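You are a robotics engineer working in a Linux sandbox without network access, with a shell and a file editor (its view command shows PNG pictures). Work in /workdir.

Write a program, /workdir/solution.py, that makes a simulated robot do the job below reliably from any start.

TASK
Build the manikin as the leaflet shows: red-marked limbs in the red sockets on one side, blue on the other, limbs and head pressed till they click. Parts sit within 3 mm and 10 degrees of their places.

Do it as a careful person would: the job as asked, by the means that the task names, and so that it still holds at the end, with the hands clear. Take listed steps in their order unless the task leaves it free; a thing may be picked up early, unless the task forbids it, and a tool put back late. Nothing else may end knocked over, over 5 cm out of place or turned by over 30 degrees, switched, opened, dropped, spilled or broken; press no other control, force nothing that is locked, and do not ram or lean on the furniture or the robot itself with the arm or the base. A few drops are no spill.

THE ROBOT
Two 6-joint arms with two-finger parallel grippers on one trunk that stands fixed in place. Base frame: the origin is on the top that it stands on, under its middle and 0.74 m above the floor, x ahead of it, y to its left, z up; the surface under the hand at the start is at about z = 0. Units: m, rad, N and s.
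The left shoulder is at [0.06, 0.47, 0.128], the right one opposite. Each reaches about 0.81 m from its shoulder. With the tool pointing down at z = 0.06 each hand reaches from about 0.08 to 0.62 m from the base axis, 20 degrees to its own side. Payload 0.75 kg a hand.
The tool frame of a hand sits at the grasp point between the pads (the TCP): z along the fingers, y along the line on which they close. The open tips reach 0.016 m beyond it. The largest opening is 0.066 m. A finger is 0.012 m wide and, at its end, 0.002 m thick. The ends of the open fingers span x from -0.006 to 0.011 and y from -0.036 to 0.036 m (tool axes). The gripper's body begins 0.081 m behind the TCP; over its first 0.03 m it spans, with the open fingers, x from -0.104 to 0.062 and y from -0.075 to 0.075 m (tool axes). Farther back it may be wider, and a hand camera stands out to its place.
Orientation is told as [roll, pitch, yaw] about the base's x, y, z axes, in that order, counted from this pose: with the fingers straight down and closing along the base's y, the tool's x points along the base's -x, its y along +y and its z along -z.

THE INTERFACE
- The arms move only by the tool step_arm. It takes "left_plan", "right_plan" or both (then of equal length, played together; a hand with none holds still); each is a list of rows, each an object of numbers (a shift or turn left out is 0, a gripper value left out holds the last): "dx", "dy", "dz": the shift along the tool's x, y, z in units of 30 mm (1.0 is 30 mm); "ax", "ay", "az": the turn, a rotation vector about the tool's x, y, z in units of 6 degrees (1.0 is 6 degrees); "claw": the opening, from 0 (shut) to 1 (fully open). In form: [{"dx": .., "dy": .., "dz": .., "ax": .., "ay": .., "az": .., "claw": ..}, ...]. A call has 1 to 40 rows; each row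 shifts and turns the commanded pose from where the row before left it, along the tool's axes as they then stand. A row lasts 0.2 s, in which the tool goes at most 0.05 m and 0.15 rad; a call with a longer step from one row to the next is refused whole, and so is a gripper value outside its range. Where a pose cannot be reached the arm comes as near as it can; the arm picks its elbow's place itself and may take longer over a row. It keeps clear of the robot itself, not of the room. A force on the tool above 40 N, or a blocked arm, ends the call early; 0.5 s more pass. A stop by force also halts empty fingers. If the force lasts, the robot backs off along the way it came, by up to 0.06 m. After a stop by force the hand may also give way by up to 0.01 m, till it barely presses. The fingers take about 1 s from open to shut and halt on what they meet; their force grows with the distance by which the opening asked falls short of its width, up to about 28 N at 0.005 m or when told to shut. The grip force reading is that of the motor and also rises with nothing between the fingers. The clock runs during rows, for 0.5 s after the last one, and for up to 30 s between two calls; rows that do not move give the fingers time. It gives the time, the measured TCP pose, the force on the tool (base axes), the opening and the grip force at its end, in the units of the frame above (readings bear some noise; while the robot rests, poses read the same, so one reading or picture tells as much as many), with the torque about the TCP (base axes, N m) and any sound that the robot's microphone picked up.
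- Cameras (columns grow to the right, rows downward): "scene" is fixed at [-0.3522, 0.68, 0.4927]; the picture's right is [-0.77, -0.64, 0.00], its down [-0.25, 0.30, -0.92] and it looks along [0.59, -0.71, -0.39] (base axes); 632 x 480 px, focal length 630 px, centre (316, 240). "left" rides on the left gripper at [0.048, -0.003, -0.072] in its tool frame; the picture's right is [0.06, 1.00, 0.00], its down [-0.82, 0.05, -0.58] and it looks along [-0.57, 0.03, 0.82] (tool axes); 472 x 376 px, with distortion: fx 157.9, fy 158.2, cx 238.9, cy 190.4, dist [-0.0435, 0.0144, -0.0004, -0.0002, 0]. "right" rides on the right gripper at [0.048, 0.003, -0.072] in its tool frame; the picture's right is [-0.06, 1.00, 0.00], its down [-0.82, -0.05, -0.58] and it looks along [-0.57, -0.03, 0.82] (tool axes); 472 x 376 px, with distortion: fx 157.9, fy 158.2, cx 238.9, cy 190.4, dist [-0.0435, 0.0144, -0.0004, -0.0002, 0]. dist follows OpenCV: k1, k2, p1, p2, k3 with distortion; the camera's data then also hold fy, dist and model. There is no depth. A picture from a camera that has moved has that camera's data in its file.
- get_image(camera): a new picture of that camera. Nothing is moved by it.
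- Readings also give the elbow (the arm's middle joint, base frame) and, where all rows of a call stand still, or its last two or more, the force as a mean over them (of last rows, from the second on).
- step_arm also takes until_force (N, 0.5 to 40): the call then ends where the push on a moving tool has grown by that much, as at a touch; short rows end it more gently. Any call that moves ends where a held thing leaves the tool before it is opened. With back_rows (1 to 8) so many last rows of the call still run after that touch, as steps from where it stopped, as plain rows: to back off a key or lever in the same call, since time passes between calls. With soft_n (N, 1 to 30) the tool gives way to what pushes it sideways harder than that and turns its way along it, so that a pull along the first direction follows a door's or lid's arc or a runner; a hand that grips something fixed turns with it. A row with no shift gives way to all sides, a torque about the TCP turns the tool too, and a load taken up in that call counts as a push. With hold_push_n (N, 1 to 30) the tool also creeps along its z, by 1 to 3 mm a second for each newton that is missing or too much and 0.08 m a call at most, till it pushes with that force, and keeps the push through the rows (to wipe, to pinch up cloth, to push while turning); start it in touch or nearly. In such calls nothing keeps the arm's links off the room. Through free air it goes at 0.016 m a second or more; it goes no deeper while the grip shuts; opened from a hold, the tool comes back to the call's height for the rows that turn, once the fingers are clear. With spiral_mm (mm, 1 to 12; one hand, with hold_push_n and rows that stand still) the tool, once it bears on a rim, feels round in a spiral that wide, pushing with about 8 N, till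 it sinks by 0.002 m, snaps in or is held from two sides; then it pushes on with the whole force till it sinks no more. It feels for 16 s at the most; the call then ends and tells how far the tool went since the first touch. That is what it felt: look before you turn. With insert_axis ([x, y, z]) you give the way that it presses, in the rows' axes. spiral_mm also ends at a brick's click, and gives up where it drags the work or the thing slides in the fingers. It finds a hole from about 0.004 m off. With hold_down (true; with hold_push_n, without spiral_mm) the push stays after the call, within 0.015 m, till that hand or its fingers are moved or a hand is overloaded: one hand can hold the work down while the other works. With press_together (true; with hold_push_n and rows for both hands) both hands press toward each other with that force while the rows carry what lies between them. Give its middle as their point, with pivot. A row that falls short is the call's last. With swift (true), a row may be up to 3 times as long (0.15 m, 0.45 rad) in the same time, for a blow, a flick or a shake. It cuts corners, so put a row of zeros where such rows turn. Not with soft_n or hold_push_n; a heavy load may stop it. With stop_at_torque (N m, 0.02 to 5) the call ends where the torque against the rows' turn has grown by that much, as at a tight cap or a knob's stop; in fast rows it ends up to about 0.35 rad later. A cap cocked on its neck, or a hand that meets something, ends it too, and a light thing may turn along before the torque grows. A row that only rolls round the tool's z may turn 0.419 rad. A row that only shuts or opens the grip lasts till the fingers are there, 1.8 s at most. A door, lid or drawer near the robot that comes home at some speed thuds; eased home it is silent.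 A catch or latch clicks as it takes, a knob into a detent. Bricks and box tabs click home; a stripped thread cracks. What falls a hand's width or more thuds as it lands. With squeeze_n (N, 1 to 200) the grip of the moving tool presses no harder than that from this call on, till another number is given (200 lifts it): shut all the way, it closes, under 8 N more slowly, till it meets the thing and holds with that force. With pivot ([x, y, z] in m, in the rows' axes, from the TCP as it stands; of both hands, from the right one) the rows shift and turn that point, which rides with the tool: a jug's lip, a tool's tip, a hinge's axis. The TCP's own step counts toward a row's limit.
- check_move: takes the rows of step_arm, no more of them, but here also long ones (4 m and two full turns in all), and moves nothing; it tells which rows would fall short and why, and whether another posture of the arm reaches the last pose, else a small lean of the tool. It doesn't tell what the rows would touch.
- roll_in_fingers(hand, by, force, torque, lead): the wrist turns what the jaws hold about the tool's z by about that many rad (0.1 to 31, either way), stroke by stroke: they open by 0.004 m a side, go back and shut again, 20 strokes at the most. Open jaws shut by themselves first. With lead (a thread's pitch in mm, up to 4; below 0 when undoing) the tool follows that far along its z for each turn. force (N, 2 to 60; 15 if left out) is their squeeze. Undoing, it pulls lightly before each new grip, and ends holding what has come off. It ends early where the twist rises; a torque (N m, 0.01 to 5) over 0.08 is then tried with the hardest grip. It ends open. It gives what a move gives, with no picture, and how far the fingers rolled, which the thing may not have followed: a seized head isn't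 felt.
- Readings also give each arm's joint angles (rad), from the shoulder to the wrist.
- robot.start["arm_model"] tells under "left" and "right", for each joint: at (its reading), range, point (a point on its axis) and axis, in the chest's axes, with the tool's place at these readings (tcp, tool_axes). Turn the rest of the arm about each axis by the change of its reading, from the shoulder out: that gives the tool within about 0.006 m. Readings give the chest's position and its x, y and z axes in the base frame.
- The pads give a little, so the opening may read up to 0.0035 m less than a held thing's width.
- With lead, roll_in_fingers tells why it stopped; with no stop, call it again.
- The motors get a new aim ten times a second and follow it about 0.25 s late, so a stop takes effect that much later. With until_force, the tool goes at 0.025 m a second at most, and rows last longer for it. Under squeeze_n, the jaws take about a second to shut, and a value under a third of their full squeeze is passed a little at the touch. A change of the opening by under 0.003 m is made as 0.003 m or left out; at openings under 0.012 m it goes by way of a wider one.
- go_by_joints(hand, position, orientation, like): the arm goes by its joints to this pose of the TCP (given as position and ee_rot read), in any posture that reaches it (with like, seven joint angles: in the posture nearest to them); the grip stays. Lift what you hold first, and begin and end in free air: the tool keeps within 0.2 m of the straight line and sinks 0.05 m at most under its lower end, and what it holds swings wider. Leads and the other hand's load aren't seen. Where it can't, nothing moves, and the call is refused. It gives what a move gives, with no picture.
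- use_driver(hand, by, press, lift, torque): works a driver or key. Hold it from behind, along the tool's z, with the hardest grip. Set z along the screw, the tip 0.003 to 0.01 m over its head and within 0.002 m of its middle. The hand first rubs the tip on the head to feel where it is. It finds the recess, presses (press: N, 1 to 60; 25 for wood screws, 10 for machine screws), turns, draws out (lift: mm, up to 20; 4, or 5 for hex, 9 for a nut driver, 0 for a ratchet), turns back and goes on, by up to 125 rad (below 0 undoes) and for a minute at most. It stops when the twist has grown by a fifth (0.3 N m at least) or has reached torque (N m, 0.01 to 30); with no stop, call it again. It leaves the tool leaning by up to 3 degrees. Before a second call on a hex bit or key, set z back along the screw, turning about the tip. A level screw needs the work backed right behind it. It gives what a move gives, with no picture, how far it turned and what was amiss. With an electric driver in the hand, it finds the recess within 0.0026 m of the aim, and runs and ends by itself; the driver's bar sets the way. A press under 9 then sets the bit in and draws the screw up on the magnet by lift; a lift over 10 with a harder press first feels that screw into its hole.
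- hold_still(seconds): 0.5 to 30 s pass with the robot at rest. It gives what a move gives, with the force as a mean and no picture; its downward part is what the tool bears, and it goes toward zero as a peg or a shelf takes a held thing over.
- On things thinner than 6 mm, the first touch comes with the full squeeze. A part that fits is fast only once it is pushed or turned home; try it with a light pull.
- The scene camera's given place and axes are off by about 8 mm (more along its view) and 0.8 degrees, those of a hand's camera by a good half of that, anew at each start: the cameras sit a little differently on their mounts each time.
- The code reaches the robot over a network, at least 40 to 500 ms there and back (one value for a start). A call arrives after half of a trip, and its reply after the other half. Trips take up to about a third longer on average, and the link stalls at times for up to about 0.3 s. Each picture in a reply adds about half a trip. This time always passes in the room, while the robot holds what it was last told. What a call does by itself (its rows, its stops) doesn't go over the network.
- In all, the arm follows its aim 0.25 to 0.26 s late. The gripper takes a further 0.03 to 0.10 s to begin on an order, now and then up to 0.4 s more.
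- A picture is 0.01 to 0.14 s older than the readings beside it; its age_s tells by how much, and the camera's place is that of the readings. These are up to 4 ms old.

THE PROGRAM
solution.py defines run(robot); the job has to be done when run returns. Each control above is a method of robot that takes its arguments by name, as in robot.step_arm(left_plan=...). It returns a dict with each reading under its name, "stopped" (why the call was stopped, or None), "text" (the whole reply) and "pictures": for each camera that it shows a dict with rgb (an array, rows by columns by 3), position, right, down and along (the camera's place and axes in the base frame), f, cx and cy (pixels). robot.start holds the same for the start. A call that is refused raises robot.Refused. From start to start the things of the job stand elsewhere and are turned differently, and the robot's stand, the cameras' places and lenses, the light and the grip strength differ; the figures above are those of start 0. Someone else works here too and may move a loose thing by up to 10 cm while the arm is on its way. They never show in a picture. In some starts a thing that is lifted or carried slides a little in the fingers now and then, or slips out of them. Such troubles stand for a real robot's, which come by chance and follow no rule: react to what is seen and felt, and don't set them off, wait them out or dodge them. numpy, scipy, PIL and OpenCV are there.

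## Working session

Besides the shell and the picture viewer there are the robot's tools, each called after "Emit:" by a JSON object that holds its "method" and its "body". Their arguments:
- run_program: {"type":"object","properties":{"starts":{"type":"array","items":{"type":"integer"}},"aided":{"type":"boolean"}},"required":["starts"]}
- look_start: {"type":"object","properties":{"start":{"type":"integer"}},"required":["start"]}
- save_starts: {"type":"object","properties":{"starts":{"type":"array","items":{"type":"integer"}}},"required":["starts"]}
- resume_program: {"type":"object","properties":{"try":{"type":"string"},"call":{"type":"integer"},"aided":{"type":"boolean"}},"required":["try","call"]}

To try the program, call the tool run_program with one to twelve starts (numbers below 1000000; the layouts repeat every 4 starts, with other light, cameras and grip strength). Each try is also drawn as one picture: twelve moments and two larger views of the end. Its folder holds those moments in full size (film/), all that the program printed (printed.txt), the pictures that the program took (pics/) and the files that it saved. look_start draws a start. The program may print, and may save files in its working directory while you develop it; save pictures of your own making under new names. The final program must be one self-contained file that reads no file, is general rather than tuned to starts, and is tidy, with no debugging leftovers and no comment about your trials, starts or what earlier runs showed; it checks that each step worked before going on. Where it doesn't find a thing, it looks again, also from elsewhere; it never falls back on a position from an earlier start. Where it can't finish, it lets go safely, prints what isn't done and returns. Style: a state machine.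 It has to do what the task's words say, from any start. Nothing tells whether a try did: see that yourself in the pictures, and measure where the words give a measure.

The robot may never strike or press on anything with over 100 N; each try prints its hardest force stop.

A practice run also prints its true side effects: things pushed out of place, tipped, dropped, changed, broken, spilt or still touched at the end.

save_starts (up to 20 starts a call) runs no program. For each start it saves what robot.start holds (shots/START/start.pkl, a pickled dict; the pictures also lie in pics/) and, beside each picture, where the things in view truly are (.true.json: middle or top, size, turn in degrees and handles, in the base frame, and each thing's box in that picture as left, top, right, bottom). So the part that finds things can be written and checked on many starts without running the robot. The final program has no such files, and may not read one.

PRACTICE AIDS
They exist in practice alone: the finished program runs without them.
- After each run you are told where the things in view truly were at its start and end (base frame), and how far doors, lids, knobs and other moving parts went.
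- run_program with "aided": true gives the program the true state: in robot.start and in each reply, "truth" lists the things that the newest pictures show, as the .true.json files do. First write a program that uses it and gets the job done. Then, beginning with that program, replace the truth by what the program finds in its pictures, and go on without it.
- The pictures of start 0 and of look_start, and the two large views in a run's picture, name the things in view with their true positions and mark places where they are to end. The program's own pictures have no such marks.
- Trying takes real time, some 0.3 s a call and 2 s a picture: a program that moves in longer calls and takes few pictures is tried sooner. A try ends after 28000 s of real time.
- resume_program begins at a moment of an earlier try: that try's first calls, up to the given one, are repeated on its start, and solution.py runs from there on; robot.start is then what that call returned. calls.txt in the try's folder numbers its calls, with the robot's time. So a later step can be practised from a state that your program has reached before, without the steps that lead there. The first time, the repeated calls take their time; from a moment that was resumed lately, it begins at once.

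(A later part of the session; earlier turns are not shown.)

```bash
cd /workdir && cat solution.py && wc -l src/*.py dj.py && ls runs | tail -20
```

```text
import sys; sys.path.insert(0,'/workdir')
from dj import *
def run(robot):
    DJob(robot,None).play('survey')
  160 src/10_geometry.py
   84 src/15_shapes.py
  125 src/17_models.py
  241 src/20_camera.py
  151 src/25_fit.py
  111 src/27_find.py
  125 src/30_arm.py
   96 src/35_plan.py
   99 src/40_grasp.py
   41 src/45_look.py
  143 src/50_shop.py
  188 src/70_job.py
  121 dj.py
 1685 total
010_start2
011_start2
012_start2
013_start2
014_start2
015_start2
015_start7
016_start2
017_start2
018_start2
019_start0
019_start1
019_start10
019_start11
019_start12
019_start15
019_start2
019_start6
019_start7
019_start9
```

```bash
cd /workdir && cat src/70_job.py dj.py
```

```text
# ---------------------------------------------------------------- the job, as a state machine

class Job(Shop):
    """Each state does one step, checks it, and gives the next state."""

    def __init__(self, robot):
        super().__init__(robot)
        self.calibrated = False

    def survey(self):
        for arm in self.arms:
            self.rise(arm)
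        views, rigs = self.tour(), [arm.rig for arm in self.arms]
        if not self.calibrated:
            self.calibrated = calibrate(views, rigs) > 400
            if not self.calibrated:
                raise Trouble("the pictures have too little in common to calibrate the arms")
        for rig in rigs:
            rig.cast = measure_cast([view for view in views if view.rig is rig])
        missing = self.locate(views)
        if missing:
            raise Trouble(f"not found: {', '.join(missing)}")
        return self.choose

    def choose(self):
        left = [name for name in PARTS if name not in self.built]
        if not left:
            return self.finish
        self.name, self.part = left[0], PARTS[left[0]]
        best = (-1.0,)
        for arm in self.arms:
            room = Room(arm.rig, self.scene(self.name))
            for grasp in self.part.grasps():
                turn, way = best_way([(turn, picking(room, self.things[self.name].pose @ turn @ grasp.tool, grasp.width))
                                      for turn in self.part.turns])
                if merit_of(way) > best[0]:
                    merit = min(merit_of(way), merit_of(self.way_to_place(room, grasp)[1]))
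                    if merit > best[0]:
                        best = merit, arm, Grasp(turn @ grasp.tool, grasp.width), way
        if len(best) == 1:
            raise Trouble(f"no grasp for the {self.name}")
        _, self.arm, self.grasp, self.way = best
        self.tries = 0
        return self.reach

    def way_to_place(self, room, grasp):
        place = self.place_of(self.name)
        return best_way([(turn, placing(room, place @ turn @ grasp.tool, grasp.width, self.part.rise)) for turn in self.part.turns])

    def reach(self):
        arm, thing = self.arm, self.things[self.name]
        arm.grip(self.grasp.width + PLAY)
        self.bring(arm, self.way.postures[0])
        views = []
        for stop in (BACK, pose()):
            arm.move(thing.pose @ self.grasp.tool @ stop, 0.012)
            views.append(self.look(arm))
            if self.refit(views, {self.name: spread_of(2, 1, 0.7, 2)}):
                arm.move(thing.pose @ self.grasp.tool @ BACK, 0.012)
                return self.survey
        arm.settle(thing.pose @ self.grasp.tool, 0.001, 4)
        return self.take

    def take(self):
        arm = self.arm
        tool = arm.tool
        arm.grip(0, squeeze_n=4 if self.part.holder else 200)
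        if abs(arm.opening + 0.002 - self.grasp.width) > 0.005:
            raise Trouble(f"the fingers missed the {self.name}")
        arm.load = self.things.pop(self.name)
        self.stowed = [name for name in self.stowed if name != self.name]
        arm.load.pose = inv(tool) @ arm.load.pose
        arm.move(shifted(arm.tool, UP * 0.022), 0.003)
        self.look(arm)
        arm.grip(0, squeeze_n=200)
        arm.move(shifted(arm.tool, UP * 0.013), 0.005)
        if self.refit([self.look(arm)], {self.name: spread_of(2, 2, 3, 3)}):
            raise Trouble(f"the {self.name} does not show in the hand")
        return self.carry

    def carry(self):
        arm = self.arm
        grasp = Grasp(inv(arm.load.pose), self.grasp.width)
        self.turn, way = self.way_to_place(Room(arm.rig, self.scene(self.name)), grasp)
        if way.postures is None:
            raise Trouble(f"no way to the place of the {self.name}")
        self.bring(arm, way.postures[0])
        return self.align

    def over(self, height):
        """The tool's pose that holds the part so far above its place."""
        return shifted(self.place_of(self.name) @ self.turn @ inv(self.arm.load.pose), UP * height)

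    def joint_spreads(self, scale):
        spreads = {self.name: spread_of(2, 2, 3, 3), "stand": spread_of(2, 0.7, 0.01, 0.2 if "pelvis" in self.built else 1)}
        spreads.setdefault(self.part.host, spread_of(1.5, 1, 1, 3))
        return {name: scale * spread for name, spread in spreads.items()}

    def align(self):
        arm, part = self.arm, self.part
        arm.move(self.over(part.rise + 0.01))
        joint = self.place_of(self.name)[:3, 3] + UP * (0.005 + (part.rise if part.place[0, 3] == 0 else 0))
        views = [self.look(arm)]
        views += self.spy(self.other(arm), joint, 2, through=(self.name, part.host), eyes=[views[0].pose[:3, 3]])
        if self.refit(views, self.joint_spreads(1)):
            raise Trouble(f"the {self.name} or its place does not show")
        return self.insert

    def height(self):
        return (self.arm.tool @ self.arm.load.pose)[2, 3] - self.place_of(self.name)[2, 3]

    def insert(self):
        arm, part = self.arm, self.part
        self.tries += 1
        if self.tries > 12:
            raise Trouble(f"the {self.name} does not go in")
        arm.settle(self.over(part.rise + 0.006), 0.0015, 2)
        for _ in range(2):
            arm.settle(self.over(part.rise + 0.003), 0.0008, 4)
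            if self.refit([self.look(each) for each in self.arms], self.joint_spreads(0.5)):
                return self.align
            if norm(gap(self.over(0), arm.tool)[:2]) < 0.0008:
                break
        offset = (self.tries > 2) * 0.0012 * np.array([np.cos(2.4 * self.tries), np.sin(2.4 * self.tries), 0])
        arm.settle(shifted(self.over(part.rise + 0.002), offset), 0.0007, 6)
        self.clicks = arm.clicks
        height = part.rise + 0.002
        while height > 0:
            height = max(0.0, height - (0.004 if height > part.rise - 0.014 else 0.025))
            arm.move(shifted(self.over(height), offset * (height > part.rise - 0.008)), 0.004, touching=True)
            if self.height() - height > 0.006 or arm.force[2] > 18:
                break
        if self.height() > part.rise - 0.002:
            arm.move(self.over(part.rise + 0.008), 0.005, touching=True)
            return self.insert if self.tries % 3 else self.align
        return self.press if part.push or self.height() > 0.004 else self.release

    def press(self):
        arm = self.arm
        point = self.place_of(self.name)[:3, 3]
        q = arm.rig.solve(shifted(arm.tool, -UP * self.height()), arm.q)
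        for force in range(4, self.part.firm + 1, 3):
            if arm.clicks > self.clicks or self.height() < -0.003 or not arm.lean(q, point, force):
                break
        return self.release

    def release(self):
        arm = self.arm
        arm.lean(arm.q, arm.tool[:3, 3], 0)
        arm.grip(self.grasp.width + SLACK)
        self.things[self.name], arm.load = arm.load.at(self.place_of(self.name) @ self.turn), None
        arm.move(arm.tool @ BACK)
        return self.push if self.part.push and arm.clicks == self.clicks else self.check

    def push(self):
        thing, options = self.things[self.name], []
        for arm in self.arms:
            room = Room(arm.rig, self.scene()).having(0)
            options += [((arm, tool), [(room, shifted(thing.pose @ tool, UP * height)) for height in (0.03, 0.012)])
                        for tool in self.part.pushes()]
        (arm, tool), way = best_way(options)
        if way.postures is None:
            raise Trouble(f"no way to push the {self.name} home")
        arm.grip(0)
        self.bring(arm, way.postures[0])
        self.refit([self.look(arm)], {self.name: spread_of(1, 4, 1, 1), "stand": spread_of(2, 0.7, 0.01, 0.2)})
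        arm.settle(shifted(thing.pose @ tool, UP * 0.006), 0.0012, 3)
        clicks, home = arm.clicks, shifted(thing.pose @ tool, UP * (self.place_of(self.name) - thing.pose)[2, 3])
        arm.move(home, 0.003, touching=True)
        q, point = arm.rig.solve(home, arm.q), apply(thing.pose, np.array(self.part.push[0]) / 1000)
        for force in range(6, 40, 4):
            if arm.clicks > clicks or (arm.tool - home)[2, 3] < -0.008 or not arm.lean(q, point, force):
                break
        arm.lean(arm.q, point, 0)
        arm.move(shifted(home, UP * 0.03))
        return self.check

    def check(self):
        views = [self.look(arm) for arm in self.arms]
        self.refit(views, {self.name: spread_of(1.5, 2, 1, 2), "stand": spread_of(2, 0.7, 0.01, 0.2)})
        self.built.append(self.name)
        return self.choose

    def finish(self):
        for arm in self.arms:
            self.park(arm)
# dev wrapper round Job: logs, truth, checkpoints
from dv import *
import manikin as M
class Log:
    """robot proxy that counts calls and logs"""
    def __init__(s,robot,start=None,n=0):
        s._r=robot; s.start=start or robot.start; s.n=n; s.Refused=robot.Refused; s.truth={}
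    def __getattr__(s,k):
        f=getattr(s._r,k)
        def g(**kw):
            s.n+=1; r=f(**kw)
            for t in r.get('truth') or []:
                n=NAMES.get(t['name'],t['name'])
                if n=='limb holder': n='red holder' if t['centre'][1]>.03 else 'blue holder'
                o=s.truth.get(n); s.truth[n]=t
                if o and n!=getattr(s,'busy',None) and (norm(np.subtract(o['centre'],t['centre']))>.004 or abs(o['tilt']-t['tilt'])>6): print('!!MOVED #%d'%s.n,n,o['centre'],o['yaw'],o['tilt'],'->',t['centre'],t['yaw'],t['tilt'])
            if k!='get_image':
                x=news(r); o={a:b for a,b in kw.items() if not a.endswith('_plan') and a!='insert_axis'}
                sd='left' if 'left_plan' in kw else 'right'
                if x or o: print('      #%d t%.0f'%(s.n,r['time']),sd[0],o or '','F',r[sd+'_ft_force'],'w',r[sd+'_gripper_width'],*[y.replace('; the commanded pose is now the measured one','*') for y in x])
            return r
        return g
def f1(x): return np.array2string(np.asarray(x),precision=1,suppress_small=True,separator=' ').replace('  ',' ').replace('[ ','[')
class DJob(Job):
    def __init__(s,robot,start,resume=None):
        sys.stdout=open('out.txt','w',buffering=1); s.start=start; s.log=[]; s.state=''
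        if resume:
            ck=pickle.load(open(f'/workdir/runs/{resume[0]}/ck/{resume[1]}.pkl','rb')); s.R=Log(robot,ck['start'],ck['n'])
        else: s.R=Log(robot)
        super().__init__(s.R)
        if resume:
            for a,d in zip(s.arms,ck['arms']): a.rig.correct(np.r_[d['errors'],np.zeros(6)][:18]); a.rig.cast=d.get('cast',np.zeros(2)); a.read(d['reply']); a.lag=d['lag']; a.goal=d.get('goal',a.q); a.clicks=d['clicks']; a.load=d['load'] and Thing(d['load'][0],SHAPES[d['load'][0]],d['load'][1])
            s.things={n:s.things[n].at(T) for n,(T,o) in ck['things'].items()}; s.__dict__.update(ck['misc'])
            if ck['arm'] is not None: s.arm=s.arms[ck['arm']]
            if 'name' in ck['misc']: s.part=PARTS[s.name]
            s.first=ck['state']
    def save(s,state):
        os.makedirs('ck',exist_ok=True); st={k:v for k,v in s.R.start.items()}
        pickle.dump(dict(start=st,n=s.R.n,state=state,arm=s.arms.index(s.arm) if hasattr(s,'arm') else None,
          arms=[dict(errors=a.rig.errors,cast=a.rig.cast,reply={k:v for k,v in a.reply.items() if k not in('pictures','arm_model')},lag=a.lag,goal=a.goal,clicks=a.clicks,load=a.load and (a.load.name,a.load.pose)) for a in s.arms],
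          things={n:(t.pose,None) for n,t in s.things.items()},
          misc={k:v for k,v in s.__dict__.items() if k in('built','name','grasp','way','turn','clicks','tries','stowed','calibrated')}),open(f'ck/{s.R.n}.pkl','wb'))
    def look(s,arm):
        v=super().look(arm); o=s.other(arm); v.tag='%d'%s.R.n
        s.log.append(dict(tag=v.tag,state=s.state,name=getattr(s,'name',''),side=arm.side,rgb=v.rgb,q=v.q,opening=v.opening,focal=v.focal,centre=v.centre,dist=v.dist,other=(o.q,o.opening),truth=dict(s.R.truth),scene={t.name:t.pose for t in s.scene()}))
        return v
    def noted(s,views):
        for e in s.log[-8:]:
            if e['tag'] in [v.tag for v in views]: e['scene']={t.name:t.pose for t in s.scene()}
    def tru(s,name,T):
        t=s.R.truth.get(name)
        if not t or name not in SHAPES: return ''
        P=np.vstack([x.vertices for x in SHAPES[name]]); c=apply(T,(P.min(0)+P.max(0))/2)
        return 'vs truth %s yaw %.0f tilt %.1f/%d'%(f1(1000*(c-t['centre'])),wrap(bearing(T[:3,0])-t['yaw']*DEG)/DEG,tilt_of(T)/DEG,t['tilt'])
    def refit(s,views,spreads,*a,**k):
        T={t.name:t.pose for t in s.scene()}; r=super().refit(views,spreads,*a,**k); s.noted(views); N={t.name:t.pose for t in s.scene()}
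        for n,f in s.fits.items(): print('   fit',n,','.join(v.tag for v in views),'%.2f/%d'%f[1:],f1(mm(gap(f.pose,T[n]))),s.tru(n,f.pose))
        return r
    def locate(s,views):
        r=super().locate(views)
        for n,f in s.fits.items(): print('   found',n,'%.2f'%f.score,s.tru(n,f.pose))
        return r
    def known(s):
        cal=pickle.load(open(f'/workdir/cal{s.start}.pkl','rb'))
        for a in s.arms: a.rig.errors=cal[a.side][0]
        s.things=world(s.start); l,r=s.arms
        r.move(shifted(r.tool,UP*.03),.03); l.move(shifted(l.tool,UP*.1),.03); return s.choose
    def dump(s): pickle.dump(dict(log=s.log,start=s.R.start,errors=[a.rig.errors for a in s.arms],casts=[a.rig.cast for a in s.arms]),open('log.pkl','wb'))
    def play(s,state=None,until=None):
        state=getattr(s,state or s.first); t0=time.time()
        try:
          while state:
            s.R.busy=next((x.load.name for x in s.arms if x.load),None) or (s.name if state.__name__ in('take','check','push') else None)
            s.state=state.__name__; s.save(s.state); a=getattr(s,'arm',None); x=''
            if a and a.load and s.state in('insert','press','release'): x='off '+f1(mm(gap(inv(s.place_of(s.name)@s.turn)@a.tool@a.load.pose,pose())))
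            if s.state=='reach': G=s.grasp.tool; x='%s h%.0f t%.0f c%.0f q%s'%(a.side,bearing(-G[:3,0]+G[:3,2])/DEG,np.arccos(min(1,-G[2,2]))/DEG,s.way.clearance*1e3,f1(s.way.postures[0]))
            print('#%d'%s.R.n,s.state,getattr(s,'name',''),'t%.0f real%.0f'%(max(a.reply['time'] for a in s.arms),time.time()-t0),'w%.1f'%(a.opening*1e3) if a else '',x)
            if until and until(s): break
            state=state()
        except Trouble as e:
            print('TROUBLE',e)
            for a in s.arms: s.look(a)
            s.R.get_image(camera='scene'); print('  truth',s.R.truth.get(getattr(s,'name','')))
        finally: s.dump()
_settle=Arm.settle
def settle(a,T,*x,**k):
    n=a.robot.n; r=_settle(a,T,*x,**k); print('    settle',a.robot.n-n,f1(mm(gap(a.tool,T)))); return r
Arm.settle=settle
_move=dj_move=Arm.move
def move(a,T,*x,**k):
    r=_move(a,T,*x,**k); e=mm(gap(a.tool,T))
    if sys._getframe(1).f_code.co_name!='settle': print('    move #%d'%a.robot.n,a.side[0],f1(e),'F',f1(a.force),'w%.1f'%(a.opening*1e3),'' if r else 'FAILED')
    return r
Arm.move=move
_lean=dj_lean=Arm.lean
def lean(a,q,p,f):
    r=_lean(a,q,p,f); print('    lean #%d'%a.robot.n,f,f1(mm(gap(a.tool,a.rig.tool(q)))),'F',f1(a.force),'M',a.reply[a.side+'_moment'],'w%.1f'%(a.opening*1e3)); return r
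Arm.lean=lean
def load(run):
    """views of a run, with .things"""
    D=pickle.load(open(f'/workdir/runs/{run}/log.pkl','rb')); rigs={k:Rig(D['start'],k) for k in SIDES}
    for k,e in zip(SIDES,D['errors']): rigs[k].correct(np.r_[e,np.zeros(6)][:18])
    for k,c in zip(SIDES,D.get('casts',[])): rigs[k].cast=c
    V={}
    for e in D['log']:
        rig=rigs[e['side']]; T=rig.chain.forward(e['q'])[0]@rig.told_mount
        v=View(dict(rgb=e['rgb'],f=e['focal'][0],fy=e['focal'][1],cx=e['centre'][0]+.5,cy=e['centre'][1]+.5,dist=e['dist'],position=T[:3,3],right=T[:3,0],down=T[:3,1],along=T[:3,2]),rig,e['q'],e['opening'])
        v.tag=e['tag']; v.e=e; v.other_arm=arm_things(rigs['left' if e['side']=='right' else 'right'],*e['other'])
        v.things={n:Thing(n,SHAPES[n],T) for n,T in e['scene'].items() if n in SHAPES}; V[int(v.tag)]=v
    return V
def show(run,tags=None,cols=4,k=1,lines=True,pick=None):
    from mod import tile
    V=load(run); ims=[]
    for t,v in V.items():
        if (tags and t not in tags) or (pick and not pick(v.e)): continue
        im=cv2.resize(v.rgb[...,::-1],None,fx=k,fy=k,interpolation=cv2.INTER_CUBIC); th=list(v.things.values())
        for x in th if lines else []:
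            p,_,_=visible_outline(v,x,th,4/k)
            for a in v.project(apply(x.pose,p)): cv2.circle(im,tuple(int(round(b)) for b in (a+.5)*k-.5),0 if k<2 else 1,(255,0,255),-1)
        im=np.ascontiguousarray(im[::-1,::-1]); cv2.putText(im,'%d %s %s %s'%(t,v.e['side'][0],v.e['state'],v.e['name']),(2,14),0,.5,(0,255,255),1); ims.append(im)
    tile(ims,cols)
```

```bash
cd /workdir && cat src/50_shop.py src/45_look.py src/40_grasp.py
```

```text
# ---------------------------------------------------------------- what is known, and the moves that rely on it

class Shop:
    """The two arms and the things around them."""

    def __init__(self, robot):
        self.arms = [Arm(robot, side) for side in SIDES]
        self.things = {name: Thing(name, shape, pose(-UP), 0.012 if name == "leaflet" else 0.004) for name, shape in SHAPES.items()}
        self.things["trunk"] = Thing("trunk", TRUNK, pose(), 0.012)
        self.built, self.stowed, self.fits = [], list(STOWED), {}
        for name, where in STOWED.items():
            self.things[name].pose = self.things[PARTS[name].holder].pose @ where

    def other(self, arm):
        return self.arms[1 - self.arms.index(arm)]

    def scene(self, *left_out):
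        loads = [arm.load.at(arm.tool @ arm.load.pose) for arm in self.arms if arm.load]
        return [thing for thing in list(self.things.values()) + loads if thing.name not in left_out]

    def obstacles(self, arm, *left_out):
        other = self.other(arm)
        return self.scene(arm.load and arm.load.name, *left_out) + arm_things(other.rig, other.q, other.opening)

    def room(self, arm):
        return Room(arm.rig, self.obstacles(arm)).having(arm.opening, arm.load)

    def borne(self, name):
        """The names of the parts that stand on a thing."""
        return self.built if name == "stand" else [limb for limb in self.stowed if PARTS[limb].holder == name]

    def laden(self, name, left_out=()):
        """A thing together with what it bears."""
        return joined(self.things[name], [self.things[part] for part in self.borne(name) if part not in left_out])

    def put(self, name, where):
        """Notes a thing's pose; what it bears goes with it."""
        change = where @ inv(self.things[name].pose)
        for part in self.borne(name):
            self.things[part].pose = change @ self.things[part].pose
        self.things[name].pose = where

    def locate(self, views):
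        """Finds anew all that stands on the table; gives the names of what doesn't show."""
        field, missing = Field(views), []
        for name in ("leaflet", "stand", "red holder", "blue holder", "chest", "pelvis", "waist", "head", "neck"):
            if name not in self.built:
                self.put(name, pose())
                found = self.fits[name] = field.find(self.laden(name))
                self.put(name, found.pose)
                if found.score > 0.25:
                    field.claim(self.laden(name))
                else:
                    missing.append(name)
        return missing

    def place_of(self, name):
        return self.things[PARTS[name].host].pose @ PARTS[name].place

    def travel(self, arm, q):
        """Takes the arm to these joint readings on a free way; tells whether it got there."""
        for _ in range(3):
            corners = self.room(arm).route(arm.q, q)
            if corners is None:
                return False
            if arm.follow(arm.legs(corners)) and np.abs(arm.q - q).max() < 0.1:
                return True
        return False

    def rise(self, arm):
        """Lifts the hand straight out of the things, leaning it towards its shoulder as far as the reach demands."""
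        tool = arm.tool
        axis = np.cross(unit((tool[:3, 3] - arm.chain.points[1]) * (1, 1, 0)), UP)
        for lean in np.arange(0, 61, 10) * DEG if tool[2, 3] < 0.335 else []:
            path = arm.line(nudged(tool, np.r_[0, 0, 0.345 - tool[2, 3], axis * lean]), 0.02)
            if path is not None:
                return arm.follow(path)

    def tour(self):
        """Views from all the outlooks, above the space in which things may stand."""
        self.things["unknown"], views = UNKNOWN, []
        for arm, mirror in zip(self.arms, (1, -1)):
            self.park(self.other(arm))
            for x, y, z, heading, tilt, spin in OUTLOOKS:
                R = aim(mirror * heading * DEG, tilt * DEG) @ rot(UP * mirror * spin * DEG)
                if any(self.travel(arm, q) for q in arm.rig.postures(pose((x, mirror * y, z), R))[:1]):
                    arm.send([{}])
                    views.append(self.look(arm))
        self.park(arm)
        del self.things["unknown"]
        return views

    def park(self, arm):
        side = 1 if arm.side == "left" else -1
        q = arm.rig.postures(pose((0.32, 0.47 * side, 0.35), aim(-10 * side * DEG, 35 * DEG)))[0]
        if np.abs(arm.q - q).max() > 0.15 and not self.travel(arm, q):
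            raise Trouble(f"the {arm.side} arm finds no way aside")

    def bring(self, arm, q):
        """Travels with the other arm out of the way."""
        self.park(self.other(arm))
        if not self.travel(arm, q):
            raise Trouble(f"the {arm.side} arm finds no free way")

    def look(self, arm):
        view, other = arm.look(), self.other(arm)
        view.other_arm = arm_things(other.rig, other.q, other.opening)
        return view

    def spy(self, arm, target, count, elevations=(10, 24, 40), through=(), eyes=()):
        """Up to so many close views of a point, from directions that cross."""
        if arm.opening < FULL_OPENING - 0.005:
            arm.grip(FULL_OPENING)
        points, views = target + 0.004 * np.vstack([np.eye(3), -np.eye(3)]), []
        for _ in range(count):
            options = viewpoints(arm, self.room(arm), points, self.obstacles(arm, *through), (0.115, 0.15, 0.2), elevations,
                                 [view.pose[:3, 3] for view in views] or eyes)
            if any(self.travel(arm, q) for q in islice(options, 4)):
                arm.send([{}])
                views.append(self.look(arm))
        return views

    def refit(self, views, spreads):
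        """Corrects the poses of the named things, which may be in a hand; gives the names of those that don't fit."""
        guesses, hands = [], {arm.load.name: arm for arm in self.arms if arm.load}
        for name, spread in spreads.items():
            if name in hands:
                arm = hands[name]
                guesses.append((arm.load.at(arm.tool @ arm.load.pose), spread, inv(arm.load.pose)[:3, 3]))
            elif name == "stand":
                self.put(name, flat_pose(*self.things[name].pose[:2, 3], 0, bearing(self.things[name].pose[:3, 0])))
                guesses.append((self.laden(name, spreads), spread, np.zeros(3)))
            else:
                guesses.append((self.things[name], spread, np.zeros(3)))
        self.fits = dict(zip(spreads, fit(guesses, views, self.scene(*spreads, *(self.built if "stand" in spreads else [])))))
        for name, found in sorted(self.fits.items(), key=lambda entry: entry[0] != "stand"):
            if found.score > FITS and name in hands:
                hands[name].load.pose = inv(hands[name].tool) @ found.pose
            elif found.score > FITS:
                self.put(name, found.pose)
        return [name for name, found in self.fits.items() if found.score <= FITS]


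# ---------------------------------------------------------------- choosing where to look from

# Places of the left hand above all things, with its heading, tilt and spin; the right hand takes their mirror images.
OUTLOOKS = ((0.28, 0.22, 0.35, -140, -10, 0), (0.40, 0.34, 0.35, -170, -10, 0), (0.42, 0.50, 0.35, -80, 10, 0),
            (0.48, 0.44, 0.35, -90, 40, 40), (0.30, 0.46, 0.35, -70, 70, 40), (0.36, 0.48, 0.38, -20, 70, 20),
            (0.24, 0.36, 0.35, -70, 30, 60), (0.22, 0.10, 0.36, -50, 30, 0), (0.06, 0.10, 0.35, 60, -10, 40),
            (0.06, 0.04, 0.35, -30, 60, -60), (0.06, 0.08, 0.35, -40, 10, -40), (0.06, 0.30, 0.35, -60, 20, -20))
UNKNOWN = Thing("unknown", solids((cuboid((120, 620), (-330, 330), (0, 300)), "paper")), pose(), 0.015)


def looking(rig, eye, target, swing=0.0):
    """The tool pose whose camera stands at the eye and sees the target clear of the fingers."""
    line = target - eye
    R = aim(bearing(line) + swing, np.arctan2(norm(line[:2]), -line[2]) - 12 * DEG)
    return pose(eye - R @ rig.mount[:3, 3], R)


def unhidden(eye, points, things):
    """Which of the points can be seen from the eye."""
    depth, seen = norm(points - eye), np.ones(len(points), bool)
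    for thing in things:
        origin, rays = apply(inv(thing.pose), eye), unit(points - eye) @ thing.pose[:3, :3]
        for solid in thing.solids:
            seen &= solid.entry(origin, rays) > depth - 0.002
    return seen


def viewpoints(arm, room, points, things, distances, elevations, other_eyes=()):
    """Joint readings from which the points show, best first: near, unhidden, and across the other lines of sight."""
    target, found = points.mean(0), []
    for distance, elevation, azimuth in product(distances, np.array(elevations) * DEG, np.arange(0, 360, 15) * DEG):
        line = np.r_[np.cos(elevation) * np.array([np.cos(azimuth), np.sin(azimuth)]), np.sin(elevation)]
        eye = target + distance * line
        across = min([min(norm(np.cross(line, unit(other - target))), 0.85) for other in other_eyes], default=1)
        options = [(q, swing) for swing in (0, -0.5, 0.5) for q in arm.rig.postures(looking(arm.rig, eye, target, swing))
                   if abs(q[4]) > 0.25 and across > 0.3]
        worth = across * np.sqrt(distances[0] / distance) * unhidden(eye, points, things).mean() ** 2 if options else 0
        found += [(worth - 0.1 * np.abs(q - arm.q) @ SWEEP - 0.2 * abs(swing), q) for q, swing in options if worth > 0.15]
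    return (q for _, q in sorted(found, key=lambda entry: -entry[0]) if room.clearance(q) > 0.013)


# ---------------------------------------------------------------- choosing a grasp

class Part:
    """How a part is taken and where it goes, in millimetres and degrees."""

    def __init__(self, host, place, rise, hold, headings, tilts, firm=16, push=None, holder=None, round_=False):
        self.host, self.place = host, pose(np.array(place) / 1000)      # the place is in the host's frame
        self.rise = rise / 1000         # how far above its place it is just free
        self.hold = hold                # a point between the pads, the part's axis and width there, how far up the pads
        self.headings, self.tilts = np.array(headings) * DEG, np.array(tilts) * DEG
        self.firm = firm                # how many newtons it can be pressed with while it is held
        self.push = push                # if it clicks: a point to push on, how far the fingers reach over it, their tilts
        self.holder = holder
        self.turns = [pose(rotation=rot(UP * a * DEG)) for a in (range(0, 360, 15) if round_ else [0])]

    def grasps(self):
        point, axis, width, depth = self.hold
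        for heading, tilt in product(self.headings, self.tilts):
            R = rot(np.cross(UP, unit(axis))) @ aim(heading, tilt)
            yield Grasp(pose(np.array(point) / 1000 - R @ (0.004, 0, depth / 1000), R), width / 1000)

    def pushes(self):
        """Tool poses, in the part's frame, at which the underside of the shut fingers lies on it."""
        point, over, tilts = self.push
        for heading, tilt in product(AROUND, tilts):
            R = aim(heading * DEG, tilt * DEG)
            yield pose((point - R @ (10 + 0.19 * over, 0, 16 - over)) / 1000, R)


AROUND = range(0, 360, 10)
ON_FOOT = ((0, -9, 8.7), 0, (30, 40, 50, 60))
PARTS = {       # in the order of the leaflet
    "red leg": Part("stand", (-19.4, -4.5, 19.5), 12, ((0.4, 2.9, 72), UP, 18, 10), AROUND, (52, 60, 68, 76),
                    firm=22, push=ON_FOOT, holder="red holder"),
    "blue leg": Part("stand", (34.1, -12.6, 19.5), 12, ((-4.3, -6.4, 74.5), (-15, 7, 113), 18, 9), AROUND, (45, 52, 60, 68),
                     firm=22, push=ON_FOOT, holder="blue holder"),
    "pelvis": Part("stand", (0, 0, 160.5), 136.5, ((0, 0, 15), UP, 39, 7), (0, 180), range(42, 62, 3)),
    "waist": Part("stand", (0, 0, 193), 104, ((0, 0, 11), UP, 34, 9), [0], (35, 42, 50), round_=True),
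    "chest": Part("stand", (0, 0, 211), 86, ((0, 0, 38), UP, 42, 6), (0, 180), range(15, 65, 2)),
    "neck": Part("stand", (0, 0, 269), 28, ((0, 0, 10), UP, 20, 10), [0], (20, 28, 36), round_=True),
    "head": Part("stand", (0, 0, 284), 13, ((0, 0, 23), UP, 33, 7), [0], (20, 30, 40, 50),
                 firm=4, push=((0, 0, 40), 12, [79]), round_=True),
    "red arm": Part("chest", (-33.1, 0, 43), 14.5, ((-2, -0.8, 11), UP, 19, 9), range(-20, 21, 5), range(70, 101, 5),
                    push=((-2, -0.8, 19.3), 7, [79]), holder="red holder"),
    "blue arm": Part("chest", (33.1, 0, 43), 14.5, ((8.5, -1.7, 11), UP, 19, 9), range(160, 201, 5), range(20, 71, 10),
                     push=((8.5, -1.7, 19.1), 7, [79]), holder="blue holder"),
}
STOWED = {"red leg": pose((0.045, 0, 0.02)), "blue leg": pose((-0.045, 0, 0.02), rot((0, -0.04, 0))),       # in their holders
          "red arm": pose((-0.04, 0, 0.105), rot((0, -0.02, 0))), "blue arm": pose((0.04, 0, 0.105), rot((0, 0.02, 0)))}
PLAY = 0.018        # how much wider than a part the fingers come at it
SLACK = 0.005       # how much wider than a part the fingers leave it
BACK = pose((0, 0, -0.045))
Grasp = namedtuple("Grasp", "tool width")       # the tool's pose in the part's frame, and the width between the pads
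Way = namedtuple("Way", "clearance postures")


def clear_way(stops, enough=0.0):
    """The least clearance over (room, tool pose) stops in the better posture, and the joint readings of the stops."""
    best = Way(-1.0, None)
    options = [stops[0][0].rig.postures(tool) for _, tool in stops]
    for q in sorted(options[0], key=lambda q: abs(q[3])) if all(options) else []:
        way = [q]
        for choices in options[1:]:
            way.append(min(choices, key=lambda q: np.abs(q - way[-1]).max()))
        if np.abs(np.array(way)[:, 4]).min() < 0.15 or np.abs(np.diff(way, axis=0)).max(initial=0) > 0.8:
            continue
        least = AMPLE
        for (room, _), q in zip(stops, way):
            least = min(least, room.clearance(q)) if least > enough else least
        if least > max(enough, best.clearance + 0.001):
            best = Way(least, way)
    return best


def picking(room, tool, width):
    """Stops of taking a part, in a room without that part."""
    around, holding = room.having(width + PLAY), room.having(width)
    return [(around, tool @ BACK), (around, between(tool, tool @ BACK, 0.5)), (around, tool), (holding, shifted(tool, UP * 0.035))]


def placing(room, tool, width, rise):
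    """Stops of lowering a part to its place and leaving it, in a room without that part."""
    around, holding = room.having(width + SLACK), room.having(width)
    return ([(holding, shifted(tool, UP * height)) for height in np.linspace(rise + 0.015, 0.005, int(rise / 0.03) + 2)]
            + [(around, between(tool, tool @ BACK, share)) for share in (0, 0.5, 1)])


def best_way(options, enough=0.0):
    """Of several (label, stops), the label and the way of the clearest; near ties go to the wrist that is turned less."""
    ways = [(label, clear_way(stops, enough)) for label, stops in options]
    return max(ways, key=lambda entry: merit_of(entry[1]))


def merit_of(way):
    if way.postures is None:
        return -1.0
    return way.clearance - 0.0002 * abs(way.postures[0][3]) - 0.002 * max(0.0, 0.7 - abs(way.postures[0][4]))
```

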